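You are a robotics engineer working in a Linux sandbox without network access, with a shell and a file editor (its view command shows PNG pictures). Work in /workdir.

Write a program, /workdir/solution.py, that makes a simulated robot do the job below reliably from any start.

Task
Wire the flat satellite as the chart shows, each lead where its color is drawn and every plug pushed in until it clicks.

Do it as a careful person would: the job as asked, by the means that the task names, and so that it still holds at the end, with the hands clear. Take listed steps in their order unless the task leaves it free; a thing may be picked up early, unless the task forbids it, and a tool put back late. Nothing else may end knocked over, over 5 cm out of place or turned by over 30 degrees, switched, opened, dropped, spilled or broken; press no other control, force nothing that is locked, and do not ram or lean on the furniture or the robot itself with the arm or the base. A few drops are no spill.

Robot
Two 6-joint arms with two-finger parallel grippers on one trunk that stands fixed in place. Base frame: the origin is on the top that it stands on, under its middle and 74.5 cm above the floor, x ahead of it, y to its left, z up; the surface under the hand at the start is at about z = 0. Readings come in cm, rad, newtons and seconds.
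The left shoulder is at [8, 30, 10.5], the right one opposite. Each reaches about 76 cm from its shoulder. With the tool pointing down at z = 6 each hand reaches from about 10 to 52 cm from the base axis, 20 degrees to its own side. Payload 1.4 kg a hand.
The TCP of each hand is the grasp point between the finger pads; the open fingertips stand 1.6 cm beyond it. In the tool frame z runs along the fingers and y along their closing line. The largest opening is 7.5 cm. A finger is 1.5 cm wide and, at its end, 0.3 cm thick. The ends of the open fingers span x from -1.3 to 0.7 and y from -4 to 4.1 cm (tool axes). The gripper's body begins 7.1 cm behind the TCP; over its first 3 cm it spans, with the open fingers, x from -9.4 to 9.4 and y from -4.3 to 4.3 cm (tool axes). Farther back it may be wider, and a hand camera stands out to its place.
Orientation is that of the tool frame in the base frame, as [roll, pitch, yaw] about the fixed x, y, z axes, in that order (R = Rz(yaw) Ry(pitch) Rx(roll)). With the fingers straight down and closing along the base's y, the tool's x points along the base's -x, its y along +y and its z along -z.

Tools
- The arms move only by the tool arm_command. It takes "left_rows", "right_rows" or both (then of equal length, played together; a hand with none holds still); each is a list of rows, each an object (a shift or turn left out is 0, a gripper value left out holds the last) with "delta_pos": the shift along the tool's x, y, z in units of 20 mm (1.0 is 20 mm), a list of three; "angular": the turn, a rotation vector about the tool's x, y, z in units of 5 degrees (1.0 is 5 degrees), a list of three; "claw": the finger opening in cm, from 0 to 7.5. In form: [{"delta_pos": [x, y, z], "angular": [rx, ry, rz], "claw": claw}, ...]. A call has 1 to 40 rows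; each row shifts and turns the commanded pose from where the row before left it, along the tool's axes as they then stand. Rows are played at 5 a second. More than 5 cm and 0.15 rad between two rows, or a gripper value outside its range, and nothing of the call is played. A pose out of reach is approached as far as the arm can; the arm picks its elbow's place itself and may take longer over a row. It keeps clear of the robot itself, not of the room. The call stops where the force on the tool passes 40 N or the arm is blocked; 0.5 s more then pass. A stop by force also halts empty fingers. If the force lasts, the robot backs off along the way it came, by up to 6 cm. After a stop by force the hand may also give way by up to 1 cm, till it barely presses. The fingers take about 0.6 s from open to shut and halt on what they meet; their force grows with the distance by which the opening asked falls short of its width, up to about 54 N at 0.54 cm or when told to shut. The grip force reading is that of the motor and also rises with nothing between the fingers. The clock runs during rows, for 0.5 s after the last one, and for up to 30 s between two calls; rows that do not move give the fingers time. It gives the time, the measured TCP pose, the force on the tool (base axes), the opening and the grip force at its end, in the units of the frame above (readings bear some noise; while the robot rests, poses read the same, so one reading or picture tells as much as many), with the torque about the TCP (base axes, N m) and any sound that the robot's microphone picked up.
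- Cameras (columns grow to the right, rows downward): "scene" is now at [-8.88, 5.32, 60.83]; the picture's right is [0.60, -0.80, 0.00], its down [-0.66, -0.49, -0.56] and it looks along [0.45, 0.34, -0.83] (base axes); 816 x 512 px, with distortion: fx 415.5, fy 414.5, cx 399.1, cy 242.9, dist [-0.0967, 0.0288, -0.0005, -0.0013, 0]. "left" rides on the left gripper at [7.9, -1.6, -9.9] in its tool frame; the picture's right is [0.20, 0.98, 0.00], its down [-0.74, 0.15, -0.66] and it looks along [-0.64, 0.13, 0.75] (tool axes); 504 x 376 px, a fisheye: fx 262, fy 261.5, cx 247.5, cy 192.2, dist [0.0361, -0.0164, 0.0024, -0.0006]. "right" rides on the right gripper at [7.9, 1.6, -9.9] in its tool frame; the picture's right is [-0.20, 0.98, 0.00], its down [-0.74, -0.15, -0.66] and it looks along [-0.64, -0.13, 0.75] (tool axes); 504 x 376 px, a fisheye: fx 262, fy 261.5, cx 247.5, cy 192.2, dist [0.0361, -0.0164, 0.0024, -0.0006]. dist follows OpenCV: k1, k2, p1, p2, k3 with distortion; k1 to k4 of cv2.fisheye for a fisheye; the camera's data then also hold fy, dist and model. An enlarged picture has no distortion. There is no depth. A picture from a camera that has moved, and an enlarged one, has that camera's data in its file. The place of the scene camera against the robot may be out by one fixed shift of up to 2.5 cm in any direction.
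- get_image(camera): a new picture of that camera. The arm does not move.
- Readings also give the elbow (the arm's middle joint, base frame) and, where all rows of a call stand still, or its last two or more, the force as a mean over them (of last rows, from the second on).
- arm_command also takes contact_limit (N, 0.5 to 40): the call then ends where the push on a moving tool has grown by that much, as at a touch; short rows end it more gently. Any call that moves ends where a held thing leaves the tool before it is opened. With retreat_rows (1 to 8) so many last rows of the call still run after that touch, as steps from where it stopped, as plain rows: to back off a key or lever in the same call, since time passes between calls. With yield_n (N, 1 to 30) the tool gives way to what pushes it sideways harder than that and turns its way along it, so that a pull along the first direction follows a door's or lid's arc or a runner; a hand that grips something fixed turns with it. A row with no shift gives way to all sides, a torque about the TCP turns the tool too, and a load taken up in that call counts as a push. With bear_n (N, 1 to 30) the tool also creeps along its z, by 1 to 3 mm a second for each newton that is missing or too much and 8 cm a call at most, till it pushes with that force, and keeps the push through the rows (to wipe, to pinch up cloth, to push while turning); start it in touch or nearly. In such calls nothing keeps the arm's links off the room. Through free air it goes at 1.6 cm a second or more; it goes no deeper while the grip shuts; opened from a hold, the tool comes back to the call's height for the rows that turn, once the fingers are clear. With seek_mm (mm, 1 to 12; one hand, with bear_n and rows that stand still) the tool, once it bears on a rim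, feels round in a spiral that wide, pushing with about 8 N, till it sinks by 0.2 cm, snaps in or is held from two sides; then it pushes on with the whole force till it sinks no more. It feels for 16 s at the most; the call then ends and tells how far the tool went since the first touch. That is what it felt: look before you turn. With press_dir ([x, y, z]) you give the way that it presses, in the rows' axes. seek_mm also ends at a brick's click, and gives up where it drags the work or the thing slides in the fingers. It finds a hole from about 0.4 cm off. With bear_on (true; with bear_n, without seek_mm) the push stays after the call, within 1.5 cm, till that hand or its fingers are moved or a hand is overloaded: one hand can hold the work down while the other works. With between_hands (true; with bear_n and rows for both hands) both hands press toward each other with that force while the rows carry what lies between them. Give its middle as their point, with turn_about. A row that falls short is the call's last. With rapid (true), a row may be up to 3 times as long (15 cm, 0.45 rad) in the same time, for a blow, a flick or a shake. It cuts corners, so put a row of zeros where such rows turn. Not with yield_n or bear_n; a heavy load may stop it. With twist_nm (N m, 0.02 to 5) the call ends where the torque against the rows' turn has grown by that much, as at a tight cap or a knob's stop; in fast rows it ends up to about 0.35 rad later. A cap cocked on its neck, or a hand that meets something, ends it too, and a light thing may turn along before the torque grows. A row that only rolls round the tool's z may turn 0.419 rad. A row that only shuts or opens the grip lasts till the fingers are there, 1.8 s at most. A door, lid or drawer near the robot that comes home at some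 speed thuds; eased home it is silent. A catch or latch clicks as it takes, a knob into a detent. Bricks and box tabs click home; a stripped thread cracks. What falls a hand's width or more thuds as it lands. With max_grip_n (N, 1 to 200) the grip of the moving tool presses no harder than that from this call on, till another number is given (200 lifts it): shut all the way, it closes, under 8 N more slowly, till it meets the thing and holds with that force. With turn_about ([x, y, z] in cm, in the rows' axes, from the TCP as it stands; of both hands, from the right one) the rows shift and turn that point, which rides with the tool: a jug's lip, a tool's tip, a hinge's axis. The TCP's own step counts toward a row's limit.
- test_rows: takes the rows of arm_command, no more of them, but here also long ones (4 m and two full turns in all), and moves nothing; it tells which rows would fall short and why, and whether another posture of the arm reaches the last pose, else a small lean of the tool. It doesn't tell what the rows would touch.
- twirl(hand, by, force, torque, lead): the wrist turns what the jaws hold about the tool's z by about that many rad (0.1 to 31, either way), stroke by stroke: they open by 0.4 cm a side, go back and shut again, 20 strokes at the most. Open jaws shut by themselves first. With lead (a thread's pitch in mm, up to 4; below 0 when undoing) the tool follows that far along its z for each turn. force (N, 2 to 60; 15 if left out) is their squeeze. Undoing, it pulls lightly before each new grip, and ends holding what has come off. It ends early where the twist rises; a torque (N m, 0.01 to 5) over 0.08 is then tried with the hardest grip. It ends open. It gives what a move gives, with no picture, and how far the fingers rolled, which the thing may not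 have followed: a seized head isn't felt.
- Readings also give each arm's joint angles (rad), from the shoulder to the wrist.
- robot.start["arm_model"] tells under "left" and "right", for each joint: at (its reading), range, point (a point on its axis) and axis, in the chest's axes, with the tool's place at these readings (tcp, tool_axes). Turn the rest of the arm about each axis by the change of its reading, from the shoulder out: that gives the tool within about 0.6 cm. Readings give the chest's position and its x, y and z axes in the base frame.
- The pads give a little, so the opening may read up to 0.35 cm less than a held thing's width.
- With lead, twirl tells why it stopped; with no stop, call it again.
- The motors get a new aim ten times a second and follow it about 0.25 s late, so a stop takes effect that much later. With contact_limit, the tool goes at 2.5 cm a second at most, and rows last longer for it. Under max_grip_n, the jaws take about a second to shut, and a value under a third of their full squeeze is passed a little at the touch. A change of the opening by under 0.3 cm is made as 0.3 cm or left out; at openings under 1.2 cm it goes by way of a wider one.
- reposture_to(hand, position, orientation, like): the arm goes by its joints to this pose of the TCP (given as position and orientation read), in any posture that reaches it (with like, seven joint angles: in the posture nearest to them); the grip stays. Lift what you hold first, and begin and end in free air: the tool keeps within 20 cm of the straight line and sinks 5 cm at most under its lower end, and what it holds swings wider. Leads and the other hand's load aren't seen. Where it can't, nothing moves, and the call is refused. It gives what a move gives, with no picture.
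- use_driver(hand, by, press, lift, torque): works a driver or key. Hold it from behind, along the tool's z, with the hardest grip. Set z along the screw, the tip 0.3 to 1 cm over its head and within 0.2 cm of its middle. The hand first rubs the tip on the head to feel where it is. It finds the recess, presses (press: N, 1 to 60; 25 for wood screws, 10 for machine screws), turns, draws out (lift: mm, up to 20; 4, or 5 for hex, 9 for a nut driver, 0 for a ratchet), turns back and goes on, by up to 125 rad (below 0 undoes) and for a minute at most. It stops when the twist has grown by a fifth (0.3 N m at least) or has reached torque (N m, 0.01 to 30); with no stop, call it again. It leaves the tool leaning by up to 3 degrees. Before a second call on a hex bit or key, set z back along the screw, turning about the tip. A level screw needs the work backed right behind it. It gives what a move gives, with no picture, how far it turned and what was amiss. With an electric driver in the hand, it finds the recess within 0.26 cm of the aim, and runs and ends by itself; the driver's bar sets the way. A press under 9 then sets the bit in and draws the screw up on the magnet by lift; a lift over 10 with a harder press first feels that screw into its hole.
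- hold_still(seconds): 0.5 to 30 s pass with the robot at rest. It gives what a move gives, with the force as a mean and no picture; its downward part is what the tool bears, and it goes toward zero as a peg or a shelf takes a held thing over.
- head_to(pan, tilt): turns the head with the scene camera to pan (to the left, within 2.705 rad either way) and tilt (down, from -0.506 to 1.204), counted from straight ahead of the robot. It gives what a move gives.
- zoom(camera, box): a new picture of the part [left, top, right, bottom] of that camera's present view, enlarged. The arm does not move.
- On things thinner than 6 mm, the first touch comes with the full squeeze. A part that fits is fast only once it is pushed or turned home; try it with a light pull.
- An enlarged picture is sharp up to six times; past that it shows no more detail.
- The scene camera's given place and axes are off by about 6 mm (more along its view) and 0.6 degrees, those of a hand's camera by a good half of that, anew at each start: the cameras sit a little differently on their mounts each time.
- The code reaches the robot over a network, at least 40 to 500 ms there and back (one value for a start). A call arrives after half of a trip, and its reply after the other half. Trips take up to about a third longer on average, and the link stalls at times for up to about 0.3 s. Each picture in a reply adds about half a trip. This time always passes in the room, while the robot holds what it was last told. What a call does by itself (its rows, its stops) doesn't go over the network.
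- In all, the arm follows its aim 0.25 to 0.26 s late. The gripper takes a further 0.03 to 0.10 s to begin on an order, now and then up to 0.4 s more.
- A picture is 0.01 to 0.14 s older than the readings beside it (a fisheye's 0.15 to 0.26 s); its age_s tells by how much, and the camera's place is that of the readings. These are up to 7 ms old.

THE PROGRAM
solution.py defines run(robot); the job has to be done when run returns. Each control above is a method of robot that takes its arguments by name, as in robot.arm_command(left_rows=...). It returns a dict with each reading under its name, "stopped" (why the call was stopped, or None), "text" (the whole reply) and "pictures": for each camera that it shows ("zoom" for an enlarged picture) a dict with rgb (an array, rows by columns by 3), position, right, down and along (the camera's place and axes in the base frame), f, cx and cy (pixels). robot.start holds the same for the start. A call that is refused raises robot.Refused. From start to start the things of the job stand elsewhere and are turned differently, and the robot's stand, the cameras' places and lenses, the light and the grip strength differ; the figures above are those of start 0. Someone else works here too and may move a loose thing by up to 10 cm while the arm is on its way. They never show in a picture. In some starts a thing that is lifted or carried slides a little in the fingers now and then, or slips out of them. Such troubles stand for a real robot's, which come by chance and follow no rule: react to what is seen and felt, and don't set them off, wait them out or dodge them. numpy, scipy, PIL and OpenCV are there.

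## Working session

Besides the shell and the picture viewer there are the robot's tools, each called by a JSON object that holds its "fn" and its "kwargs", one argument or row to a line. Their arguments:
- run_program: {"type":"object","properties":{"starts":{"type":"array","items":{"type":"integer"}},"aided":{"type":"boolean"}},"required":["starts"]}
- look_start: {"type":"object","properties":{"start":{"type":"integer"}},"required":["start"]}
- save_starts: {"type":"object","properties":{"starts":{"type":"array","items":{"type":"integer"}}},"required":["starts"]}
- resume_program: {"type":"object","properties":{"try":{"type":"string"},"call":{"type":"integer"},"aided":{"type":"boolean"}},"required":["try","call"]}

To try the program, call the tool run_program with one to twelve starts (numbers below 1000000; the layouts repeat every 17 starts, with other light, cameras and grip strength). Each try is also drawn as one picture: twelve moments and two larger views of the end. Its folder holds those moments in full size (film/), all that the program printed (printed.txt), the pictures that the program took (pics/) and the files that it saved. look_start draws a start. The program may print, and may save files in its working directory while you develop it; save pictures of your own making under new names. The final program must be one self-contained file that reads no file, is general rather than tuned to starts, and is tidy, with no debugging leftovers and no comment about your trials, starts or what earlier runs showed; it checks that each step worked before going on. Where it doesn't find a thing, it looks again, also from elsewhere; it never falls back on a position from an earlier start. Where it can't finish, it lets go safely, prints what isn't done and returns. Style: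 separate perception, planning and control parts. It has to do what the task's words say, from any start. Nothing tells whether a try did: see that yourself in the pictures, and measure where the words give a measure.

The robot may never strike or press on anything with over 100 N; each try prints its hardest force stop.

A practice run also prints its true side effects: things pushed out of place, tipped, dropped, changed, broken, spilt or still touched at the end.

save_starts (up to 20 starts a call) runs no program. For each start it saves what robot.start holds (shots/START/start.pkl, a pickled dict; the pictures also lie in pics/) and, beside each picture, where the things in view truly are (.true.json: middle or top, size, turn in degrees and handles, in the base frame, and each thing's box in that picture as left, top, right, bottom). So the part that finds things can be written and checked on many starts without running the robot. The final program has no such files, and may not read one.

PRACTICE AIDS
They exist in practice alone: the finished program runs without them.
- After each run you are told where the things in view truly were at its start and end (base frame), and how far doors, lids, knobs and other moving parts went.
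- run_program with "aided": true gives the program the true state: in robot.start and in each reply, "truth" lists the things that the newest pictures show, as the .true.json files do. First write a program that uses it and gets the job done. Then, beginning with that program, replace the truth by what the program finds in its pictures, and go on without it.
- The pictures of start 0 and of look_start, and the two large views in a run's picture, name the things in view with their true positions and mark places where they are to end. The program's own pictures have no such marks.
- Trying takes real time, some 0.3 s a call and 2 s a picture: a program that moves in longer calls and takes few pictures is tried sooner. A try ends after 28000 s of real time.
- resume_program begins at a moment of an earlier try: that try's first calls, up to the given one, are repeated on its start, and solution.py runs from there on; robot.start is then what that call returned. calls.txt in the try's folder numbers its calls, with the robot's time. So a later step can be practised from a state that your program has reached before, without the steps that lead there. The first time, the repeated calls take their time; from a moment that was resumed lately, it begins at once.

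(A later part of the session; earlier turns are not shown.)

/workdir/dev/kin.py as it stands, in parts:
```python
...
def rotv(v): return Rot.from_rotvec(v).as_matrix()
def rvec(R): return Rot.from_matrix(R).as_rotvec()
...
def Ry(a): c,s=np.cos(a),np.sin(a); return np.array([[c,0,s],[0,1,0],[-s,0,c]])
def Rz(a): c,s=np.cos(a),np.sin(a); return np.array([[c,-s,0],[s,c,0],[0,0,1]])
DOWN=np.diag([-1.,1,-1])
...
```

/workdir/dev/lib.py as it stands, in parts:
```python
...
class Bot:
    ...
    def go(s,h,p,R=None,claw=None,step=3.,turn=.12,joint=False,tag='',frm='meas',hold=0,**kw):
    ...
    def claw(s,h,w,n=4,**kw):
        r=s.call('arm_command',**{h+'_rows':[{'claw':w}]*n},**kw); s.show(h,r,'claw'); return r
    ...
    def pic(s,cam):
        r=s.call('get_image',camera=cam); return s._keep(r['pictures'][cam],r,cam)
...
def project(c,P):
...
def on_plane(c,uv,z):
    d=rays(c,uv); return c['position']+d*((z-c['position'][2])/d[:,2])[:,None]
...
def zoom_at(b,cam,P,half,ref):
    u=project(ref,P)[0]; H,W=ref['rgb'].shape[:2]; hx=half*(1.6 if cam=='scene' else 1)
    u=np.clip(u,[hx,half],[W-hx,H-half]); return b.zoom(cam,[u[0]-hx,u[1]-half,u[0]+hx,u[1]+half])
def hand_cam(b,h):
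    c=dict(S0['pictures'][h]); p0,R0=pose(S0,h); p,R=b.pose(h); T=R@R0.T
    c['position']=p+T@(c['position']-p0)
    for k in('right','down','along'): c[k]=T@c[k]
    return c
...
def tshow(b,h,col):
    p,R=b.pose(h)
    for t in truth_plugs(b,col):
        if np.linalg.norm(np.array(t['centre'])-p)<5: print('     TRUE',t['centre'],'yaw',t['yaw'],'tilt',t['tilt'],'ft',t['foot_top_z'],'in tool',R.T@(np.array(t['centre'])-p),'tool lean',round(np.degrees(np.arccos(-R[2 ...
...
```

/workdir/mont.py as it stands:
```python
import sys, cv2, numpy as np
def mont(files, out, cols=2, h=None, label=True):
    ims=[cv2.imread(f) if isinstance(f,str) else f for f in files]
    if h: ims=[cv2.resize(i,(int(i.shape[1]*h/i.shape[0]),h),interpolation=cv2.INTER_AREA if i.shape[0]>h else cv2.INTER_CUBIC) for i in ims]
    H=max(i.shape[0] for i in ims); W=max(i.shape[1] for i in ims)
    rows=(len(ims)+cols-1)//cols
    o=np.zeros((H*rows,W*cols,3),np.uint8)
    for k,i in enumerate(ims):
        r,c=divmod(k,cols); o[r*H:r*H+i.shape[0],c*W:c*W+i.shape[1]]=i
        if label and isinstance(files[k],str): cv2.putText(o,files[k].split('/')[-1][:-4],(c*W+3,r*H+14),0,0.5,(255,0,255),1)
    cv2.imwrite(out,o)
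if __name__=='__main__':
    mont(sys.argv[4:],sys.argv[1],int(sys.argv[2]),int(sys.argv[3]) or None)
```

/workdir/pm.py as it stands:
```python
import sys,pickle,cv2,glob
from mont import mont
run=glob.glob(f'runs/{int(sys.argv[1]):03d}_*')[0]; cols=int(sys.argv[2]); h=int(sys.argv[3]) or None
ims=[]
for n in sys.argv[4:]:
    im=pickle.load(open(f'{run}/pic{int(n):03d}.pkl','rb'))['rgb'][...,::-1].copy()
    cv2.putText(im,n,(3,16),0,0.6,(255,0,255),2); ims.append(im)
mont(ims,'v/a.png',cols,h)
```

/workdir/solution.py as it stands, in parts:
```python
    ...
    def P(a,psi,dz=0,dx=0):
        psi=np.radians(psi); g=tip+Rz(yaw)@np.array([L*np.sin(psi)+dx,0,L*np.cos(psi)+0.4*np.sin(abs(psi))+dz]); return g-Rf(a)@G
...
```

{"fn": "resume_program", "kwargs": {
  "try": "runs/004_start8",
  "call": 29,
  "aided": true
}}

```text
start 8: the program ran to its end; ended at 55 s after 14 calls; force stops 0; side effects: fs red lead b is still touched; picture: runs/007_start8/film.png
truly, at the start (base frame, cm): red lead middle [37.7, 44.2, 0.3]; red plug middle [28.3, 47.9, 0.8], turned -99.0 degrees; red plug middle [27.6, 43.7, 0.8], turned -99.0 degrees; orange lead middle [49.1, 52.0, 0.3]; orange plug middle [41.8, 59.0, 0.8], turned -121.0 degrees; orange plug middle [39.6, 55.4, 0.8], turned -121.0 degrees; yellow lead middle [31.3, 58.6, 0.3]; yellow plug middle [21.7, 61.8, 0.8], turned -96.0 degrees; yellow plug middle [21.2, 57.6, 0.8], turned -96.0 degrees; blue lead middle [49.8, -13.7, 0.3]; blue plug middle [39.8, -12.6, 0.8], turned -84.0 degrees; blue plug middle [40.2, -16.8, 0.8], turned -84.0 degrees; green lead middle [27.4, -2.9, 0.3]; green plug middle [17.6, 0.0, 0.8], turned -94.0 degrees; green plug middle [17.3, -4.2, 0.8], turned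 -94.0 degrees; heater collar middle [35.5, 103.0, 1.4], turned -90.0 degrees
truly, at the end (base frame, cm): red lead middle [40.0, 48.3, 3.5]; red plug middle [30.6, 48.2, 0.8], turned -69.0 degrees; red plug middle [32.1, 43.0, 2.0], turned -65.0 degrees; orange lead middle [49.1, 52.0, 0.3]; orange plug middle [41.8, 59.0, 0.8], turned -121.0 degrees; orange plug middle [39.6, 55.4, 0.8], turned -121.0 degrees; yellow lead middle [31.3, 58.6, 0.3]; yellow plug middle [21.7, 61.8, 0.8], turned -96.0 degrees; yellow plug middle [21.2, 57.6, 0.8], turned -96.0 degrees; blue lead middle [49.8, -13.7, 0.3]; blue plug middle [39.8, -12.6, 0.8], turned -84.0 degrees; blue plug middle [40.2, -16.8, 0.8], turned -84.0 degrees; green lead middle [27.4, -2.9, 0.3]; green plug middle [17.6, 0.0, 0.8], turned -94.0 degrees; green plug middle [17.3, -4.2, 0.8], turned -94.0 degrees; wiring chart middle [61.3, 24.0, 13.3], turned -86.0 degrees
38.5 claw left at [28.08 43.54  7.72] err [0.01 0.05 0.14] rot [ 0.4  -0.06 -0.12] F [-1.5, 0.0, -2.0] w 1.44 g 7.7 q [-0.45  0.12  1.9   1.15  1.57 -0.61]  
41.3  left at [36.25 45.1   7.41] err [0.24 0.13 0.45] rot [ 0.58  0.81 -0.23] F [3.7, 1.1, 1.2] w 1.44 g 7.2 q [-0.46 -0.28  2.5   0.02  1.57 -0.02]  
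42.5  left at [35.17 44.61  4.02] err [0.06 0.07 0.56] rot [ 0.49 -1.13  0.36] F [1.5, -0.4, 3.1] w 1.44 g 6.9 q [-0.47 -0.27  2.67 -0.18  1.56 -0.01]  
pic 1 left
     TRUE [35.2, 44.6, 3.3] yaw -65.0 tilt 38 ft [1.0, 5.6] in tool [ 0.56 -0.02  0.45] tool lean 53.2
45.7  left at [34.52 44.26  2.76] err [0.31 0.16 0.2 ] rot [ 0.04 -0.77  0.22] F [1.0, -0.5, 2.3] w 1.46 g 5.9 q [-0.47 -0.26  2.72 -0.24  1.55 -0.01]  
pic 2 left
     TRUE [34.6, 44.3, 2.0] yaw -65.0 tilt 39 ft [-0.3, 4.3] in tool [0.55 0.   0.53] tool lean 52.7
47.8  left at [34.14 44.06  2.73] err [0.83 0.39 0.47] rot [ 0.45 -1.59  0.21] F [4.0, 1.5, 1.3] w 1.46 g 6.2 q [-0.47 -0.28  2.74 -0.26  1.55 -0.01]  
pic 3 left
     TRUE [34.2, 44.1, 2.0] yaw -65.0 tilt 38 ft [-0.3, 4.3] in tool [0.55 0.01 0.49] tool lean 53.6
49.8  left at [33.51 43.73  2.73] err [1.1  0.5  0.77] rot [ 0.88 -2.47  0.21] F [3.7, 1.9, 1.9] w 1.46 g 6.1 q [-0.47 -0.32  2.78 -0.28  1.55 -0.01]  
pic 4 left
     TRUE [33.6, 43.8, 2.0] yaw -65.0 tilt 38 ft [-0.3, 4.3] in tool [0.53 0.03 0.51] tool lean 54.6
51.9  left at [32.68 43.32  2.71] err [1.17 0.52 0.95] rot [ 1.   -2.86  0.23] F [3.9, 0.6, 0.8] w 1.46 g 5.7 q [-0.47 -0.37  2.82 -0.27  1.55 -0.01]  
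pic 5 left
     TRUE [32.8, 43.4, 2.0] yaw -65.0 tilt 37 ft [-0.3, 4.3] in tool [0.5  0.02 0.52] tool lean 55.0
53.9  left at [32.   42.97  2.72] err [1.39 0.61 1.16] rot [ 1.2  -3.33  0.19] F [3.8, 1.3, 1.3] w 1.46 g 5.5 q [-0.47 -0.42  2.85 -0.26  1.55 -0.01]  
pic 6 left
     TRUE [32.1, 43.0, 2.0] yaw -65.0 tilt 37 ft [-0.3, 4.3] in tool [ 0.54 -0.01  0.49] tool lean 55.5
```

```bash
cd /workdir; cat > dev/t3.py <<'E'
import sys; sys.path.insert(0,'/workdir/dev')
from lib import *
from scipy.optimize import least_squares
ld=lambda n: pickle.load(open(f'runs/004_start8/pic{n:03d}.pkl','rb'))
sc=ld(1)
px=np.array([[309,169],[515,168],[722,168],[1125,167],[1358,166],[367,649],[740,649],[947,649],[1155,649],[1509,648]],float)
S=np.c_[52-px[:,1]/40,42-px[:,0]/40,np.full(10,2.9)]
def rect(c,ctr,half,s):
    g=np.arange(half,-half-1e-6,-1/s); X,Y=np.meshgrid(ctr[0]+g,ctr[1]+g,indexing='ij')
    uv=project(c,np.c_[X.ravel(),Y.ravel(),np.full(X.size,ctr[2])]).reshape(*X.shape,2).astype(np.float32)
    return cv2.remap(c['rgb'],uv[...,0],uv[...,1],cv2.INTER_LINEAR), uv
def ring(c,P,s=30):
    im,uv=rect(c,P,1.6,s); H,W=c['rgb'].shape[:2]
    if uv.min()<0 or uv[...,0].max()>W or uv[...,1].max()>H: return None
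    im=cv2.GaussianBlur(im.astype(np.float32),(0,0),1); n=im.shape[0]//2
    a=np.linspace(0,2*np.pi,48,endpoint=False); ctr=np.array([n,n],float)
    for it in range(3):
        r=np.arange(0.8,1.45,1/s)*s
        x=(ctr[0]+np.cos(a)[:,None]*r).astype(np.float32); y=(ctr[1]+np.sin(a)[:,None]*r).astype(np.float32)
        pr=cv2.remap(im,x,y,cv2.INTER_LINEAR); g=np.linalg.norm(np.diff(pr,axis=1),axis=2)**3
        rr=(g*(r[1:]-.5)).sum(1)/g.sum(1)
        A=np.c_[np.ones(48),np.cos(a),np.sin(a)]; k=np.linalg.lstsq(A,rr,rcond=None)[0]; ctr+=k[1:]
    res=(rr-A@k).std()/s
    Q=P+np.array([(n-ctr[1])/s,(n-ctr[0])/s,0]); return project(c,Q)[0],k[0]/s,res
def moved(c,x):
    d=dict(c); T=rotv(x[3:6]); d['position']=c['position']+x[:3]
    for k in('right','down','along'): d[k]=T@c[k]
    return d
obs={}
T,_=rect(sc,np.array([42,20,2.9]),17,8)
for n in (1,3,5,7,9,11):
    c=ld(n); x=np.zeros(6)
    if n>1:
        im,uv=rect(c,np.array([42,20,2.9]),17,8)
        ctr=on_plane(c,[[250,130]],2.9)[0]; i,j=int((59-ctr[0])*8),int((37-ctr[1])*8); i=np.clip(i,40,230); j=np.clip(j,40,230)
        r=cv2.matchTemplate(T,im[i-36:i+36,j-36:j+36],cv2.TM_CCOEFF_NORMED); _,mx,_,l=cv2.minMaxLoc(r)
        x[:2]=[-(l[1]-(i-36))/8,-(l[0]-(j-36))/8]; print(n,mx,x)
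    for it in range(4):
        o={i:ring(moved(c,x),S[i]) for i in range(10)}; o={i:v for i,v in o.items() if v and v[2]<(0.1 if it<2 else .03)}
        x=least_squares(lambda x:np.r_[np.concatenate([project(moved(c,x),S[i])[0]-v[0] for i,v in o.items()]),x[2]*.3,x[3:]*3],x,loss='soft_l1').x
    print(n,x[:3],np.degrees(x[3:]),{i:(round(v[1],3),np.round(project(moved(c,x),S[i])[0]-v[0],1)) for i,v in o.items()})
    obs[n]=(c,x,o)
pickle.dump((obs,S),open('v/obs.pkl','wb'))
# scale and height from the hand's readings
def f(p):
    out=[]
    for n in (3,5,7,9,11):
        c,x,o=obs[n]; cc=moved(c,np.r_[0,0,0,x[3:]])
        for i,v in o.items(): out.append(project(cc,(S[i]-S.mean(0))@Rz(p[4]).T*p[3]+p[:3])[0]-v[0])
    return np.concatenate(out)
r=least_squares(f,np.r_[S.mean(0),1,0]); print(np.round(r.x,3),r.fun.std(),S.mean(0))
print((S-S.mean(0)))
E
python3 dev/t3.py
```

```text
1 [ 0.    0.03 -0.04] [-0.01 -0.02 -0.02] {0: (np.float64(1.085), array([0. , 0.1])), 1: (np.float64(1.084), array([-0.1,  0. ])), 2: (np.float64(1.088), array([-0.1,  0.2])), 3: (np.float64(1.097), array([ 0. , -0.1])), 4: (np.float64(1.099), array([ 0. , -0.2])), 5: (np.float64(1.086), array([ 0. , -0.2])), 6: (np.float64(1.095), array([ 0.1, -0. ])), 7: (np.float64(1.097), array([-0.1,  0. ])), 8: (np.float64(1.098), array([0. , 0.1])), 9: (np.float64(1.089), array([-0. ,  0.1]))}
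3 0.7277613282203674 [ 1.75 -0.62  0.    0.    0.    0.  ]
3 [ 1.69 -0.62 -0.21] [ 0.23 -0.45 -0.73] {0: (np.float64(1.075), array([-0.2,  0.1])), 1: (np.float64(1.081), array([-0.1,  0.1])), 2: (np.float64(1.086), array([ 0.1, -0.2])), 5: (np.float64(1.081), array([ 0.2, -0.2])), 6: (np.float64(1.092), array([-0. ,  0.2]))}
5 0.6672161817550659 [ 1.88 -0.75  0.    0.    0.    0.  ]
5 [ 1.65 -0.95 -0.27] [ 0.65 -1.07 -0.54] {0: (np.float64(1.076), array([0.1, 0.1])), 1: (np.float64(1.081), array([-0.1,  0.1])), 2: (np.float64(1.086), array([-0.3, -0.1])), 4: (np.float64(1.119), array([0.1, 0. ])), 6: (np.float64(1.083), array([ 0.1, -0.2])), 7: (np.float64(1.087), array([ 0., -0.])), 8: (np.float64(1.091), array([-0. ,  0.2]))}
7 0.7356404662132263 [ 2.   -1.12  0.    0.    0.    0.  ]
7 [ 1.63 -1.2  -0.33] [ 0.56 -1.36 -0.68] {3: (np.float64(1.105), array([-0.5,  0.2])), 4: (np.float64(1.114), array([-0.4, -0.1])), 7: (np.float64(1.085), array([ 0.3, -0.3])), 8: (np.float64(1.09), array([-0.3,  0. ])), 9: (np.float64(1.095), array([0.6, 0.3]))}
9 0.7612667083740234 [ 2.   -1.62  0.    0.    0.    0.  ]
9 [ 1.76 -1.77 -0.25] [ 0.54 -0.63 -0.92] {0: (np.float64(1.076), array([0., 0.])), 1: (np.float64(1.075), array([-0.1, -0. ])), 5: (np.float64(1.077), array([0.1, 0. ])), 6: (np.float64(1.09), array([-0.1, -0.2])), 7: (np.float64(1.093), array([0. , 0.1]))}
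11 0.3855644762516022 [1.25 0.75 0.   0.   0.   0.  ]Traceback (most recent call last):
  File "/workdir/dev/t3.py", line 40, in <module>
    x=least_squares(lambda x:np.r_[np.concatenate([project(moved(c,x),S[i])[0]-v[0] for i,v in o.items()]),x[2]*.3,x[3:]*3],x,loss='soft_l1').x
      ~~~~~~~~~~~~~^^^^^^^^^^^^^^^^^^^^^^^^^^^^^^^^^^^^^^^^^^^^^^^^^^^^^^^^^^^^^^^^^^^^^^^^^^^^^^^^^^^^^^^^^^^^^^^^^^^^^^^^^^^^^^^^^^^^^^^^^^
    return func(*args, **kwargs)
    vector_fun = VectorFunction(
        fun_wrapped,
    ...<6 lines>...
        workers=workers
    )
    self._update_fun()
    ~~~~~~~~~~~~~~~~^^
    self.f = self.fun_wrapped(xp_copy(self.x))
             ~~~~~~~~~~~~~~~~^^^^^^^^^^^^^^^^^
    return np.atleast_1d(self.fun(x))
                         ~~~~~~~~^^^
    return self.f(x, *self.args, **self.kwargs)
           ~~~~~~^^^^^^^^^^^^^^^^^^^^^^^^^^^^^^
  File "/workdir/dev/t3.py", line 40, in <lambda>
    x=least_squares(lambda x:np.r_[np.concatenate([project(moved(c,x),S[i])[0]-v[0] for i,v in o.items()]),x[2]*.3,x[3:]*3],x,loss='soft_l1').x
                                   ~~~~~~~~~~~~~~^^^^^^^^^^^^^^^^^^^^^^^^^^^^^^^^^^^^^^^^^^^^^^^^^^^^^^^^^
ValueError: need at least one array to concatenate
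```

```bash
cd /workdir; sed -i 's/for n in (1,3,5,7,9,11):/for n in (1,3,5,7,9):/; s/for n in (3,5,7,9,11):/for n in (3,5,7,9):/' dev/t3.py; cat >> dev/t3.py <<'E'
ns=list(obs)
def g(p):
    Sx=np.c_[p[:20].reshape(10,2),np.full(10,2.9)]; out=[]
    for k,n in enumerate(ns):
        c,x,o=obs[n]; cc=moved(c,p[20+6*k:26+6*k])
        for i,v in o.items(): out.append(project(cc,Sx[i])[0]-v[0])
    out.append((Sx-S)[:,:2].ravel()*.1)
    return np.concatenate(out)
r=least_squares(g,np.r_[S[:,:2].ravel(),np.concatenate([obs[n][1] for n in ns])]); Sx=r.x[:20].reshape(10,2); print(r.fun.std())
d=Sx[5]-Sx[9]; a=np.arctan2(-d[0],d[1]); Sx=(Sx-Sx[7])@Rz(a)[:2,:2]
np.set_printoptions(precision=3); print(Sx); print(Sx/(Sx[6,1]-Sx[8,1])*10)
print([np.degrees(r.x[23+6*k:26+6*k]) for k in range(5)])
E
python3 dev/t3.py | tail -36
```

```text
7 [ 1.63 -1.2  -0.33] [ 0.56 -1.36 -0.68] {3: (np.float64(1.105), array([-0.5,  0.2])), 4: (np.float64(1.114), array([-0.4, -0.1])), 7: (np.float64(1.085), array([ 0.3, -0.3])), 8: (np.float64(1.09), array([-0.3,  0. ])), 9: (np.float64(1.095), array([0.6, 0.3]))}
9 0.7612667083740234 [ 2.   -1.62  0.    0.    0.    0.  ]
9 [ 1.76 -1.77 -0.25] [ 0.54 -0.63 -0.92] {0: (np.float64(1.076), array([0., 0.])), 1: (np.float64(1.075), array([-0.1, -0. ])), 5: (np.float64(1.077), array([0.1, 0. ])), 6: (np.float64(1.09), array([-0.1, -0.2])), 7: (np.float64(1.093), array([0. , 0.1]))}
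[39.49 21.16  4.28  0.95  0.  ] 1.5271362476527568 [41.79 20.13  2.9 ]
[[  5.98  14.14   0.  ]
 [  6.01   8.99   0.  ]
 [  6.01   3.82   0.  ]
 [  6.03  -6.26   0.  ]
 [  6.06 -12.08   0.  ]
 [ -6.02  12.69   0.  ]
 [ -6.02   3.37   0.  ]
 [ -6.02  -1.81   0.  ]
 [ -6.02  -7.01   0.  ]
 [ -5.99 -15.86   0.  ]]
0.022148298308682535
[[ 12.045  16.072]
 [ 12.044  10.886]
 [ 12.04    5.7  ]
 [ 12.008  -4.359]
 [ 12.009 -10.163]
 [  0.002  14.512]
 [  0.001   5.184]
 [  0.      0.   ]
 [ -0.002  -5.182]
 [  0.002 -13.995]]
[[ 11.62   15.505]
 [ 11.619  10.503]
 [ 11.616   5.5  ]
 [ 11.585  -4.205]
 [ 11.586  -9.805]
 [  0.002  14.001]
 [  0.001   5.001]
 [  0.      0.   ]
 [ -0.002  -4.999]
 [  0.002 -13.502]]
[array([ 0.562, -0.193,  0.312]), array([ 1.005, -0.561, -0.367]), array([ 1.13 , -0.851, -0.357]), array([ 1.27 , -1.247, -0.438]), array([ 0.834, -0.897, -0.848])]
```

```bash
cd /workdir; cat > dev/percep.py <<'E'
import numpy as np, cv2
from scipy.optimize import least_squares
from kin import unit, rotv, rvec, Rx, Ry, Rz

# Board frame: origin in the COMPUTER LINK socket on the lids, x to the back, y to the left.
SOCKETS = {
    'POWER BAT': (11.6, 15.5), 'POWER A': (11.6, 10.5), 'POWER B': (11.6, 5.5),
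    'RADIO POWER': (11.6, -4.2), 'RADIO LINK': (11.6, -9.8), 'BATTERY OUT': (0, 14),
    'COMPUTER POWER': (0, 5), 'COMPUTER LINK': (0, 0), 'COMPUTER SUN': (0, -5), 'SENSOR OUT': (0, -13.5)}
BOXES = {
    'POWER': (6.6, 14.0, 2.8, 18.2), 'RADIO': (6.6, 14.0, -13.0, -1.0), 'BATTERY': (-5.0, 2.4, 9.8, 18.2),
    'COMPUTER': (-5.0, 2.4, -7.7, 7.7), 'SENSOR': (-5.0, 2.4, -17.0, -10.0)}
LID_COLORS = {'POWER': (190, 125, 35), 'RADIO': (200, 200, 205), 'BATTERY': (40, 130, 135),
              'COMPUTER': (45, 45, 48), 'SENSOR': (110, 112, 120)}
LID_Z = 3.5
RING_RADIUS = 1.05
MAP = (-7.0, 16.0, -19.0, 20.0)

class Pose:
    def __init__(self, p, R):
        self.p, self.R = np.array(p, float), np.array(R, float)
    def __matmul__(self, other):
        if isinstance(other, Pose):
            return Pose(self.p + self.R @ other.p, self.R @ other.R)
        return np.asarray(other, float) @ self.R.T + self.p
    def inv(self):
        return Pose(-self.R.T @ self.p, self.R.T)

class View:
    def __init__(self, picture):
        self.rgb = np.ascontiguousarray(picture['rgb'])
        self.pose = Pose(picture['position'], __import__('scipy').spatial.transform.Rotation.from_matrix(np.array([picture[k] for k in ('right', 'down', 'along')], float).T).as_matrix())
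        self.f = np.array([picture['f'], picture.get('fy', picture['f'])], float)
        self.c = np.array([picture['cx'], picture['cy']], float)
        self.model, self.dist = picture.get('model'), np.array(picture.get('dist', []), float)
        self.size = np.array(self.rgb.shape[1::-1])
    def at(self, pose):
        other = __import__('copy').copy(self); other.pose = pose
        return other
    def project(self, points):
        X = (np.asarray(points, float) - self.pose.p) @ self.pose.R
        xy, z = X[..., :2], X[..., 2:]
        if self.model == 'fisheye':
            r = np.linalg.norm(xy, axis=-1, keepdims=True) + 1e-9
            t = np.minimum(np.arctan2(r, z), 1.6)
            return self.c + self.f * xy / r * t * np.polyval(np.r_[self.dist[::-1], 1], t * t)
        xy = xy / np.maximum(z, 1e-3)
        if self.model:
            k1, k2, p1, p2, k3 = self.dist
            x, y = np.clip(xy[..., 0], -2, 2), np.clip(xy[..., 1], -2, 2)
            r2 = x * x + y * y
            g = 1 + r2 * (k1 + r2 * (k2 + r2 * k3))
            xy = np.stack([x * g + 2 * p1 * x * y + p2 * (r2 + 2 * x * x), y * g + p1 * (r2 + 2 * y * y) + 2 * p2 * x * y], -1)
        return self.c + self.f * xy
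    def rays(self, pixels):
        uv = np.asarray(pixels, float); n = ((uv - self.c) / self.f).reshape(-1, 1, 2)
        if self.model == 'fisheye':
            n = cv2.fisheye.undistortPoints(n, np.eye(3), self.dist)
        elif self.model:
            n = cv2.undistortPoints(n, np.eye(3), self.dist)
        d = np.concatenate([n.reshape(uv.shape), np.ones(uv.shape[:-1] + (1,))], -1) @ self.pose.R.T
        return d / np.linalg.norm(d, axis=-1, keepdims=True)
    def on_plane(self, pixels, z):
        d = self.rays(pixels)
        return self.pose.p + d * (z - self.pose.p[2]) / np.minimum(d[..., 2:], -1e-3)
    def shows(self, pixels, margin=0):
        return np.all((pixels >= margin) & (pixels <= self.size - 1 - margin), axis=-1)
    def top_view(self, area, scale, z=0.0, image=None):
        """The plane at height z, x along the rows and y along the columns; also where it is in the picture."""
        x, y = np.meshgrid(np.arange(area[0], area[1], 1 / scale), np.arange(area[2], area[3], 1 / scale), indexing='ij')
        uv = self.project(np.stack([x, y, np.full_like(x, z)], -1)).astype(np.float32)
        return cv2.remap(self.rgb if image is None else image, uv, None, cv2.INTER_LINEAR, borderMode=cv2.BORDER_REPLICATE), self.shows(uv)

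def features(rgb):
    """Brightness and two color differences, on a compressed scale."""
    v = np.log(rgb.astype(np.float32) + 25)
    return np.stack([v.mean(-1), v[..., 0] - v[..., 2], v[..., 1] - (v[..., 0] + v[..., 2]) / 2], -1)

def find_board(view):
    scale, area = 3, (5, 75, -25, 65)
    top = features(view.top_view(area, scale, LID_Z, cv2.GaussianBlur(view.rgb, (0, 0), 0.8))[0])
    x, y = np.meshgrid(np.arange(-10, 19, 1 / scale), np.arange(-22, 23, 1 / scale), indexing='ij')
    best = (-1, None)
    for yaw in np.radians(np.arange(-30, 31, 2)):
        u, v, _ = np.moveaxis(np.stack([x, y, 0 * x], -1) @ Rz(yaw), -1, 0)
        drawn = np.full(x.shape + (3,), 135, np.uint8)
        for name, (x0, x1, y0, y1) in BOXES.items():
            drawn[(u > x0) & (u < x1) & (v > y0) & (v < y1)] = LID_COLORS[name]
        mask = ((u > -5.5) & (u < 14) & (v > -17.5) & (v < 18.5)).astype(np.float32)
        score = np.nan_to_num(cv2.matchTemplate(top, features(drawn), cv2.TM_CCOEFF_NORMED, mask=mask), posinf=0)
        _, peak, _, (col, row) = cv2.minMaxLoc(score)
        if peak > best[0]:
            best = (peak, Pose([area[0] + row / scale + 10, area[2] + col / scale + 22, LID_Z], Rz(yaw)))
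    return best

def ring_centre(view, xy, reach):
    """Middle of the socket ring near xy, for a view placed in the board frame: (xy, score)."""
    scale, half = 20, 1.5
    area = (xy[0] - half - reach, xy[0] + half + reach, xy[1] - half - reach, xy[1] + half + reach)
    top, seen = view.top_view(area, scale)
    if seen.mean() < 0.9:
        return None, 0
    f = cv2.GaussianBlur(features(top), (0, 0), 1.0)
    gx, gy = np.gradient(f, axis=(0, 1))
    xx, xy_, yy = (gx * gx).sum(-1), (gx * gy).sum(-1), (gy * gy).sum(-1)
    norm = xx + yy + 1e-4
    field = np.stack([(xx - yy) / norm, 2 * xy_ / norm], -1).astype(np.float32)
    u, v = np.meshgrid(*[np.arange(-half, half + 1e-6, 1 / scale)] * 2, indexing='ij')
    r, a = np.hypot(u, v), np.arctan2(v, u)
    weight = np.exp(-((r - RING_RADIUS) / 0.06) ** 2) + np.exp(-((r - 0.48) / 0.08) ** 2)
    kernel = (np.stack([np.cos(2 * a), np.sin(2 * a)], -1) * (weight / weight.sum())[..., None]).astype(np.float32)
    score = cv2.matchTemplate(field, kernel, cv2.TM_CCORR)
    at, peak = subpixel_peak(score)
    return np.array(xy) - reach + at / scale, peak

def subpixel_peak(score):
    _, peak, _, (col, row) = cv2.minMaxLoc(score)
    at = np.array([row, col], float)
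    if 0 < row < score.shape[0] - 1 and 0 < col < score.shape[1] - 1:
        for k, (a, b, c) in enumerate((score[row - 1:row + 2, col], score[row, col - 1:col + 2])):
            at[k] += 0.5 * (a - c) / min(a - 2 * b + c, -1e-9)
        return at, peak
    return at, 0.0

def resect(view, points, pixels, prior, turn_sd=0.06, shift_sd=3.0):
    """Camera pose that puts the points on the pixels, held lightly to the prior pose; also the misses in cm."""
    cm = np.linalg.norm(points - view.pose.p, axis=1)[:, None] / view.f
    def pose(x):
        return Pose(prior.p + x[:3], rotv(x[3:]) @ prior.R)
    def misses(x):
        return (view.at(pose(x)).project(points) - pixels) * cm
    x = np.r_[view.pose.p - prior.p, rvec(view.pose.R @ prior.R.T)]
    for soft in (0.2, 0.03):
        x = least_squares(lambda x: np.r_[misses(x).ravel(), 0.02 * x[:3] / shift_sd, 0.02 * x[3:] / turn_sd], x, loss='cauchy', f_scale=soft, x_scale=[1, 1, 1, .05, .05, .05]).x
    return pose(x), np.linalg.norm(misses(x), axis=1)

def fit_rings(view, board):
    """Exact pose of the bare board from an enlarged scene picture."""
    seen = view.at(board.inv() @ view.pose); prior = seen.pose
    for reach in (1.2, 0.3, 0.2):
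        found = [(xy, *ring_centre(seen, xy, reach)) for xy in SOCKETS.values()]
        found = [(np.r_[xy, 0], seen.project(np.r_[at, 0])) for xy, at, score in found if score > 0.35]
        if len(found) < 6:
            return None, 0
        pose, miss = resect(seen, *map(np.array, zip(*found)), prior, turn_sd=0.015)
        seen = seen.at(pose)
    return view.pose @ seen.pose.inv(), int((miss < 0.05).sum())

class BoardMap:
    """Top view of the lids, by whose lettering any later picture is placed against the board."""
    def __init__(self, view, board):
        seen = view.at(board.inv() @ view.pose)
        self.maps = {s: self.flat(seen, MAP, s)[0] for s in (6, 16)}
        self.spots = [(x, y) for x0, x1, y0, y1 in BOXES.values()
                      for x in (x0 + 1.3, x0 + 3.0, x1 - 2.4, x1 - 1.3) for y in np.linspace(y0 + 1.3, y1 - 1.3, int((y1 - y0) / 1.5))]
        self.spots = [s for s in self.spots if np.ptp(self.patch(s, 16, 1.0)) > 0.3]
    @staticmethod
    def flat(view, area, scale):
        top, seen = view.top_view(area, 2 * scale)
        top = cv2.GaussianBlur(features(top)[..., 0], (0, 0), 1.6)
        return top[::2, ::2].copy(), seen[::2, ::2]
    def patch(self, spot, scale, half):
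        i, j, n = round((spot[0] - MAP[0]) * scale), round((spot[1] - MAP[2]) * scale), round(half * scale)
        return self.maps[scale][i - n:i + n + 1, j - n:j + n + 1]
    def scores(self, view, scale, half, reach):
        pad, n = round(reach * scale), round(half * scale)
        top, seen = self.flat(view, np.array(MAP) + np.array([-1, 1, -1, 1]) * pad / scale, scale)
        for spot in self.spots:
            i, j = round((spot[0] - MAP[0]) * scale), round((spot[1] - MAP[2]) * scale)
            window = np.s_[i - n:i + n + 2 * pad + 1, j - n:j + n + 2 * pad + 1]
            valid = cv2.erode(seen[window].astype(np.uint8), np.ones((2 * n + 1,) * 2, np.uint8))[n:-n, n:-n]
            if valid.any():
                score = cv2.matchTemplate(top[window], self.patch(spot, scale, half), cv2.TM_CCOEFF_NORMED) * valid
                yield np.array([MAP[0] + i / scale, MAP[2] + j / scale, 0]), score
    def locate(self, view, guess, reach=3.0):
        """Pose of the board in the frame that the view's own pose is given in, and the number of spots that agree."""
        seen = view.at(guess.inv() @ view.pose); prior = seen.pose
        votes = [cv2.GaussianBlur(cv2.dilate(np.maximum(s - 0.5, 0) ** 2, np.ones((3, 3))), (0, 0), 1.5) for _, s in self.scores(seen, 6, 1.6, reach)]
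        if len(votes) < 6:
            return None, 0
        shift = (subpixel_peak(sum(votes))[0] - round(reach * 6)) / 6
        seen = seen.at(Pose(prior.p - np.r_[shift, 0], prior.R))
        for scale, half, near in ((6, 1.5, 1.0), (6, 1.5, 0.7), (16, 1.1, 0.3), (16, 1.1, 0.2)):
            points, pixels = [], []
            for point, score in self.scores(seen, scale, half, near):
                at, peak = subpixel_peak(score)
                if peak > 0.7:
                    points.append(point)
                    pixels.append(seen.project(point + np.r_[(at - round(near * scale)) / scale, 0]))
            if len(points) < 6:
                return None, 0
            pose, miss = resect(seen, np.array(points), np.array(pixels), prior)
            seen = seen.at(pose)
        self.last = (np.array(points), miss)
        return view.pose @ seen.pose.inv(), int((miss < 0.04).sum())
E
cat > dev/t4.py <<'E'
import sys,pickle,time; sys.path.insert(0,'/workdir/dev')
from percep import *
np.set_printoptions(precision=2,suppress=True)
for i in range(17):
    s=pickle.load(open(f'shots/{i}/start.pkl','rb')); t=time.time()
    sc,B=find_board(View(s['pictures']['scene'])); print(i,round(sc,2),B.p,np.degrees(rvec(B.R))[2].round(1),round(time.time()-t,1))
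    if i==8: B8=B
ld=lambda n: View(pickle.load(open(f'runs/004_start8/pic{n:03d}.pkl','rb')))
v=ld(1); B,n=fit_rings(v,B8); print(B.p,np.degrees(rvec(B.R)),n)
M=BoardMap(v,B); print(len(M.spots))
for n in (2,3,4,5,6,7,8,9,10,11,18,20):
    t=time.time(); P,k=M.locate(ld(n),B,4.0); print(n,k,P and (P.p,np.degrees(rvec(P.R)),len(M.last[1]),np.median(M.last[1]).round(4)),round(time.time()-t,2))
E
python3 dev/t4.py
```

```text
0 0.77 [25.67 18.67  3.5 ] 0.0 0.6
1 0.79 [33.67 19.67  3.5 ] 0.0 0.6
2 0.77 [31.33 18.67  3.5 ] 0.0 0.6
3 0.78 [32.  18.   3.5] 0.0 0.6
4 0.79 [19.67 18.67  3.5 ] 0.0 0.6
5 0.79 [31.67 18.33  3.5 ] 0.0 0.6
6 0.79 [25.   19.67  3.5 ] 0.0 0.6
7 0.75 [23.  20.   3.5] 0.0 0.6
8 0.78 [33.33 17.67  3.5 ] 0.0 0.6
9 0.8 [23.33 20.67  3.5 ] 0.0 0.6
10 0.79 [33.   18.67  3.5 ] 0.0 0.6
11 0.77 [28.67 17.67  3.5 ] 0.0 0.6
12 0.78 [24.67 18.67  3.5 ] 0.0 0.6
13 0.79 [27.33 20.    3.5 ] 0.0 0.6
14 0.78 [23.  20.   3.5] 0.0 0.6
15 0.75 [30.67 19.33  3.5 ] 0.0 0.6
16 0.79 [28.67 19.67  3.5 ] 0.0 0.6Traceback (most recent call last):
  File "/workdir/dev/t4.py", line 9, in <module>
    v=ld(1); B,n=fit_rings(v,B8); print(B.p,np.degrees(rvec(B.R)),n)
                                        ^^^
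AttributeError: 'NoneType' object has no attribute 'p'
```

```bash
cd /workdir; cat > dev/t5.py <<'E'
import sys,pickle,time; sys.path.insert(0,'/workdir/dev')
from percep import *
np.set_printoptions(precision=2,suppress=True)
ld=lambda n: View(pickle.load(open(f'runs/004_start8/pic{n:03d}.pkl','rb')))
v=ld(1); B=Pose([33.33,17.67,3.5],np.eye(3)); seen=v.at(B.inv()@v.pose)
for k,xy in SOCKETS.items(): print(k,xy,ring_centre(seen,xy,1.2))
E
python3 dev/t5.py
```

```text
POWER BAT (11.6, 15.5) (array([11.66, 15.65]), 0.18604512512683868)
POWER A (11.6, 10.5) (array([11.65, 11.25]), 0.23711925745010376)
POWER B (11.6, 5.5) (array([11.85,  6.09]), 0.31026047468185425)
RADIO POWER (11.6, -4.2) (array([11.92, -4.64]), 0.24002619087696075)
RADIO LINK (11.6, -9.8) (array([11.92, -9.24]), 0.24228239059448242)
BATTERY OUT (0, 14) (array([-0.18, 14.82]), 0.2511201500892639)
COMPUTER POWER (0, 5) (array([-0.02,  4.9 ]), 0.24261555075645447)
COMPUTER LINK (0, 0) (array([-0.04,  0.94]), 0.24405662715435028)
COMPUTER SUN (0, -5) (array([ 0.  , -3.85]), 0.0)
SENSOR OUT (0, -13.5) (array([ -0.  , -12.59]), 0.3771393299102783)
```

```bash
cd /workdir; python3 - <<'E'
s=open('dev/percep.py').read()
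old=s[s.index("        for name, (x0, x1, y0, y1) in BOXES.items():\n            drawn"):s.index("        score = np.nan_to_num")]
new='''        for depth, shade in ((3.0, 0.7), (1.5, 0.7), (0.0, 1.0)):
            du, dv, _ = depth * slope @ Rz(yaw)
            for name, (x0, x1, y0, y1) in BOXES.items():
                drawn[(u - du > x0) & (u - du < x1) & (v - dv > y0) & (v - dv < y1)] = shade * np.array(LID_COLORS[name])
        mask = ((u > -8) & (u < 15) & (v > -18) & (v < 19)).astype(np.float32)
'''
s=s.replace(old,new).replace("    best = (-1, None)\n    for yaw","    slope = view.pose.p - [33, 20, LID_Z]\n    slope, best = slope / slope[2], (-1, None)\n    for yaw")
s=s.replace("for reach in (1.2, 0.3, 0.2):","for reach in (1.6, 0.3, 0.2):")
open('dev/percep.py','w').write(s)
E
python3 dev/t4.py
```

```text
0 0.81 [26.   19.33  3.5 ] -2.0 0.6
1 0.85 [35.67 20.    3.5 ] 0.0 0.6
2 0.85 [33.33 19.33  3.5 ] 0.0 0.6
3 0.83 [34.67 18.33  3.5 ] 2.0 0.6
4 0.83 [20.   19.33  3.5 ] -2.0 0.6
5 0.85 [33.67 19.    3.5 ] 0.0 0.6
6 0.84 [25.67 20.    3.5 ] 0.0 0.6
7 0.8 [23.67 20.33  3.5 ] 0.0 0.6
8 0.84 [35.33 18.33  3.5 ] 0.0 0.6
9 0.85 [24.  21.   3.5] 0.0 0.6
10 0.84 [34.67 19.    3.5 ] 0.0 0.6
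11 0.84 [29.33 18.    3.5 ] 0.0 0.6
12 0.83 [25.33 19.    3.5 ] 0.0 0.6
13 0.86 [28.67 20.33  3.5 ] 0.0 0.6
14 0.84 [24.67 20.67  3.5 ] 0.0 0.5
15 0.83 [32.33 20.    3.5 ] -2.0 0.6
16 0.86 [30.67 20.33  3.5 ] 0.0 0.6
[34.09 17.71  5.26] [-0.51  0.25 -0.3 ] 10
121
2 74 (array([33.78, 19.34,  3.83]), array([-0.73,  0.7 ,  0.27]), 80, np.float64(0.0095)) 0.4
3 49 (array([33.78, 19.27,  3.91]), array([-0.96,  0.62,  0.34]), 53, np.float64(0.0074)) 0.26
4 83 (array([33.63, 19.21,  3.75]), array([-1.11,  0.94,  0.31]), 85, np.float64(0.0175)) 0.38
5 67 (array([33.65, 19.25,  3.78]), array([-1.15,  0.94,  0.29]), 71, np.float64(0.0097)) 0.27
6 76 (array([33.44, 19.24,  3.68]), array([-1.19,  1.37,  0.41]), 78, np.float64(0.01)) 0.37
7 52 (array([33.48, 19.27,  3.68]), array([-1.25,  1.26,  0.4 ]), 54, np.float64(0.0064)) 0.26
8 80 (array([33.62, 19.7 ,  3.72]), array([-0.9 ,  0.94,  0.78]), 84, np.float64(0.0076)) 0.43
9 72 (array([33.6 , 19.73,  3.74]), array([-0.82,  0.91,  0.83]), 74, np.float64(0.0065)) 0.28
10 76 (array([33.43, 19.08,  3.82]), array([-1.52,  1.15,  0.6 ]), 81, np.float64(0.0114)) 0.39
11 75 (array([33.44, 19.06,  3.84]), array([-1.57,  1.1 ,  0.66]), 79, np.float64(0.0076)) 0.29
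18 52 (array([34.1 , 19.37,  3.88]), array([-0.53,  0.34,  0.48]), 58, np.float64(0.0111)) 0.36
20 65 (array([33.49, 19.44,  3.6 ]), array([-1.  ,  1.36,  0.58]), 68, np.float64(0.0107)) 0.4
```

```bash
cd /workdir; cat >> dev/lib.py <<'E'
import percep as pc
def map8():
    v=pc.View(pickle.load(open('/workdir/runs/004_start8/pic001.pkl','rb'))); B,n=pc.fit_rings(v,pc.Pose([35.3,18.3,3.5],np.eye(3))); return pc.BoardMap(v,B)
def locate(b,M,h,guess):
    c=b.pic(h); P,k=M.locate(pc.View(c),guess); print('   board',k,P and (P.p,np.degrees(rvec(P.R)))); return P or guess
E
cat > solution.py <<'E'
import sys; sys.path.insert(0,'/workdir/dev')
from lib import *
def run(robot):
    b=Bot(robot); h='left'; M=map8(); B=pc.Pose([33.9,19.35,3.85],np.eye(3))
    def look():
        p,R=b.pose(h); zoom_at(b,h,p+R@[0,0,1],70,hand_cam(b,h)); tshow(b,h,'red')
    b.claw(h,0,n=6,max_grip_n=4)
    yaw=np.pi/2; G=np.array([0,0,.6]); L=2.9
    Rf=lambda a: Rz(yaw)@Ry(-np.radians(a))@DOWN
    def P(a,psi,dz=0,dx=0):
        tip=B@[-2.5,18.2,-0.9]
        psi=np.radians(psi); g=tip+Rz(yaw)@np.array([L*np.sin(psi)+0.4*np.cos(psi)+dx,0,L*np.cos(psi)-0.4*np.sin(psi)+dz]); return g-Rf(a)@G
    b.go(h,P(30,60,4,1.5),Rf(30),joint=True); B=locate(b,M,h,B)
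    b.go(h,P(30,60,0,1),Rf(30)); B=locate(b,M,h,B); look()
    b.cmd[h]=b.pose(h)
    for a,psi,dx in ((30,60,0),(30,45,-.3),(30,30,-.5),(25,15,-.6),(20,0,-.6),(20,-15,-.6)):
        b.go(h,P(a,psi,0,dx),Rf(a),frm='cmd',step=.3); look()
    b.claw(h,0,n=6,max_grip_n=200); look()
    b.go(h,b.pose(h)[0]+[0,0.5,3]); look()
E
```

```text
(no output)
```

{"fn": "resume_program", "kwargs": {
  "try": "runs/004_start8",
  "call": 29,
  "aided": true
}}

```text
start 8: the program ran to its end; ended at 62 s after 22 calls; force stops 0; side effects: fs red lead b is still touched; picture: runs/008_start8/film.png
truly, at the start (base frame, cm): red lead middle [37.7, 44.2, 0.3]; red plug middle [28.3, 47.9, 0.8], turned -99.0 degrees; red plug middle [27.6, 43.7, 0.8], turned -99.0 degrees; orange lead middle [49.1, 52.0, 0.3]; orange plug middle [41.8, 59.0, 0.8], turned -121.0 degrees; orange plug middle [39.6, 55.4, 0.8], turned -121.0 degrees; yellow lead middle [31.3, 58.6, 0.3]; yellow plug middle [21.7, 61.8, 0.8], turned -96.0 degrees; yellow plug middle [21.2, 57.6, 0.8], turned -96.0 degrees; blue lead middle [49.8, -13.7, 0.3]; blue plug middle [39.8, -12.6, 0.8], turned -84.0 degrees; blue plug middle [40.2, -16.8, 0.8], turned -84.0 degrees; green lead middle [27.4, -2.9, 0.3]; green plug middle [17.6, 0.0, 0.8], turned -94.0 degrees; green plug middle [17.3, -4.2, 0.8], turned -94.0 degrees; heater collar middle [35.5, 103.0, 1.4], turned -90.0 degrees
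truly, at the end (base frame, cm): red lead middle [32.0, 47.7, 8.3]; red plug middle [22.4, 46.9, 1.2], turned -78.0 degrees; red plug middle [30.8, 37.9, 6.7], turned -12.0 degrees; orange lead middle [49.1, 52.0, 0.3]; orange plug middle [41.8, 59.0, 0.8], turned -121.0 degrees; orange plug middle [39.6, 55.4, 0.8], turned -121.0 degrees; yellow lead middle [31.3, 58.6, 0.3]; yellow plug middle [21.7, 61.8, 0.8], turned -96.0 degrees; yellow plug middle [21.2, 57.6, 0.8], turned -96.0 degrees; blue lead middle [49.8, -13.7, 0.3]; blue plug middle [39.8, -12.6, 0.8], turned -84.0 degrees; blue plug middle [40.2, -16.8, 0.8], turned -84.0 degrees; green lead middle [27.4, -2.9, 0.3]; green plug middle [17.6, 0.0, 0.8], turned -94.0 degrees; green plug middle [17.3, -4.2, 0.8], turned -94.0 degrees; wiring chart middle [61.3, 24.0, 13.3], turned -86.0 degrees
1 left
   board 0 None
44.4  left at [31.55 41.04  5.24] err [0.15 0.08 0.67] rot [ 0.2  -0.87 -0.  ] F [-0.4, 0.7, 3.4] w 1.44 g 7.1 q [-0.25 -0.04  2.16  0.86  2.08  1.28]  
pic 2 left
   board 7 (array([33.77, 19.75,  3.84]), array([-0.54,  0.02,  0.61]))
pic 3 left
     TRUE [31.4, 41.1, 4.4] yaw -1.0 tilt 60 ft [2.6, 6.2] in tool [0.37 0.16 0.75] tool lean 30.2
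47.6  left at [31.06 40.38  4.13] err [-0.02  0.06 -0.26] rot [-0.09 -0.28 -0.17] F [0.5, 1.3, 1.1] w 1.44 g 7.5 q [-0.23 -0.04  2.21  0.84  2.08  1.3 ]  
pic 4 left
     TRUE [30.9, 40.4, 3.3] yaw -1.0 tilt 61 ft [1.5, 5.1] in tool [0.4  0.16 0.73] tool lean 29.9
49.6  left at [30.92 39.88  4.17] err [-0.16  0.24 -0.88] rot [0.42 0.18 0.15] F [-3.7, 2.1, -3.0] w 1.44 g 7.3 q [-0.21 -0.04  2.2   0.86  2.09  1.33]  
pic 5 left
     TRUE [30.8, 39.9, 3.3] yaw -1.0 tilt 60 ft [1.5, 5.2] in tool [0.42 0.12 0.76] tool lean 30.4
51.7  left at [30.78 39.71  4.68] err [-0.3   0.81 -0.92] rot [1.91 0.63 0.76] F [-0.4, 4.4, -4.3] w 1.46 g 7.2 q [-0.18 -0.04  2.19  0.9   2.12  1.37]  
pic 6 left
     TRUE [30.7, 39.8, 3.8] yaw 0.0 tilt 56 ft [1.9, 5.7] in tool [0.39 0.07 0.8 ] tool lean 31.9
54.0  left at [30.82 39.28  5.3 ] err [-0.26  1.09 -0.71] rot [3.7  0.71 0.97] F [0.0, 1.3, -1.4] w 1.46 g 5.0 q [-0.2  -0.04  2.15  0.94  2.06  1.36]  
pic 7 left
     TRUE [30.7, 39.6, 4.3] yaw -2.0 tilt 45 ft [2.1, 6.5] in tool [0.2  0.1  1.03] tool lean 28.7
55.9  left at [30.84 38.84  5.63] err [-0.24  1.34 -0.6 ] rot [4.4  0.49 1.09] F [0.0, 1.6, -0.9] w 1.47 g 5.4 q [-0.24 -0.04  2.13  0.96  1.99  1.33]  
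pic 8 left
     TRUE [30.7, 39.3, 4.5] yaw -6.0 tilt 35 ft [2.1, 6.8] in tool [0.05 0.12 1.22] tool lean 24.4
57.8  left at [30.91 38.12  5.59] err [-0.17  1.38 -0.64] rot [3.6  0.48 0.8 ] F [-1.9, 3.8, -1.3] w 1.46 g 5.6 q [-0.21 -0.04  2.13  0.97  1.98  1.35]  
pic 9 left
     TRUE [30.8, 38.9, 4.3] yaw -11.0 tilt 19 ft [1.9, 6.8] in tool [-0.2   0.09  1.5 ] tool lean 23.6
60.2 claw left at [30.92 38.08  5.6 ] err [-0.16  1.34 -0.63] rot [3.6  0.48 0.8 ] F [-2.4, 3.6, -1.9] w 1.36 g 55.9 q [-0.21 -0.04  2.13  0.97  1.98  1.35]  
pic 10 left
     TRUE [30.8, 38.8, 4.3] yaw -11.0 tilt 18 ft [1.9, 6.8] in tool [-0.14  0.1   1.48] tool lean 23.6
61.9  left at [30.89 37.55  8.11] err [-0.03 -1.03 -0.49] rot [-2.69  0.48 -0.54] F [-0.6, -2.6, -2.9] w 1.36 g 56.2 q [-0.27 -0.06  2.04  1.09  1.86  1.28]  
pic 11 left
     TRUE [30.8, 37.9, 6.7] yaw -12.0 tilt 24 ft [4.3, 9.2] in tool [0.09 0.08 1.45] tool lean 17.3
```

```bash
cd /workdir; python3 pm.py 8 4 380 1 2 3 6 7 8 9 11; cat runs/008_start8/calls.txt | tr '\n' ';'
```

```text
1 0.2 s zoom;2 2.6 s arm_command;3 5.0 s arm_command;4 5.3 s get_image;5 5.7 s zoom;6 7.3 s arm_command;7 7.6 s get_image;8 8.0 s zoom;9 9.8 s arm_command;10 10.1 s get_image;11 10.5 s zoom;12 13.9 s arm_command;13 14.2 s get_image;14 14.7 s zoom;15 19.6 s arm_command;16 19.9 s get_image;17 20.4 s zoom;18 23.7 s arm_command;19 24.9 s arm_command;20 25.2 s zoom;21 26.6 s arm_command;22 26.9 s zoom;23 28.1 s arm_command;24 28.4 s zoom;25 30.8 s arm_command;26 31.1 s zoom;27 34.6 s arm_command;28 34.9 s zoom;29 36.5 s arm_command;30 38.7 s arm_command;31 42.7 s arm_command;32 43.0 s get_image;33 44.4 s arm_command;34 44.7 s get_image;35 45.6 s zoom;36 47.6 s arm_command;37 47.9 s zoom;38 49.6 s arm_command;39 49.9 s zoom;40 51.7 s arm_command;41 52.0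 s zoom;42 54.0 s arm_command;43 54.4 s zoom;44 55.9 s arm_command;45 56.2 s zoom;46 57.8 s arm_command;47 58.1 s zoom;48 60.2 s arm_command;49 60.5 s zoom;50 61.9 s arm_command;51 62.2 s zoom;
```

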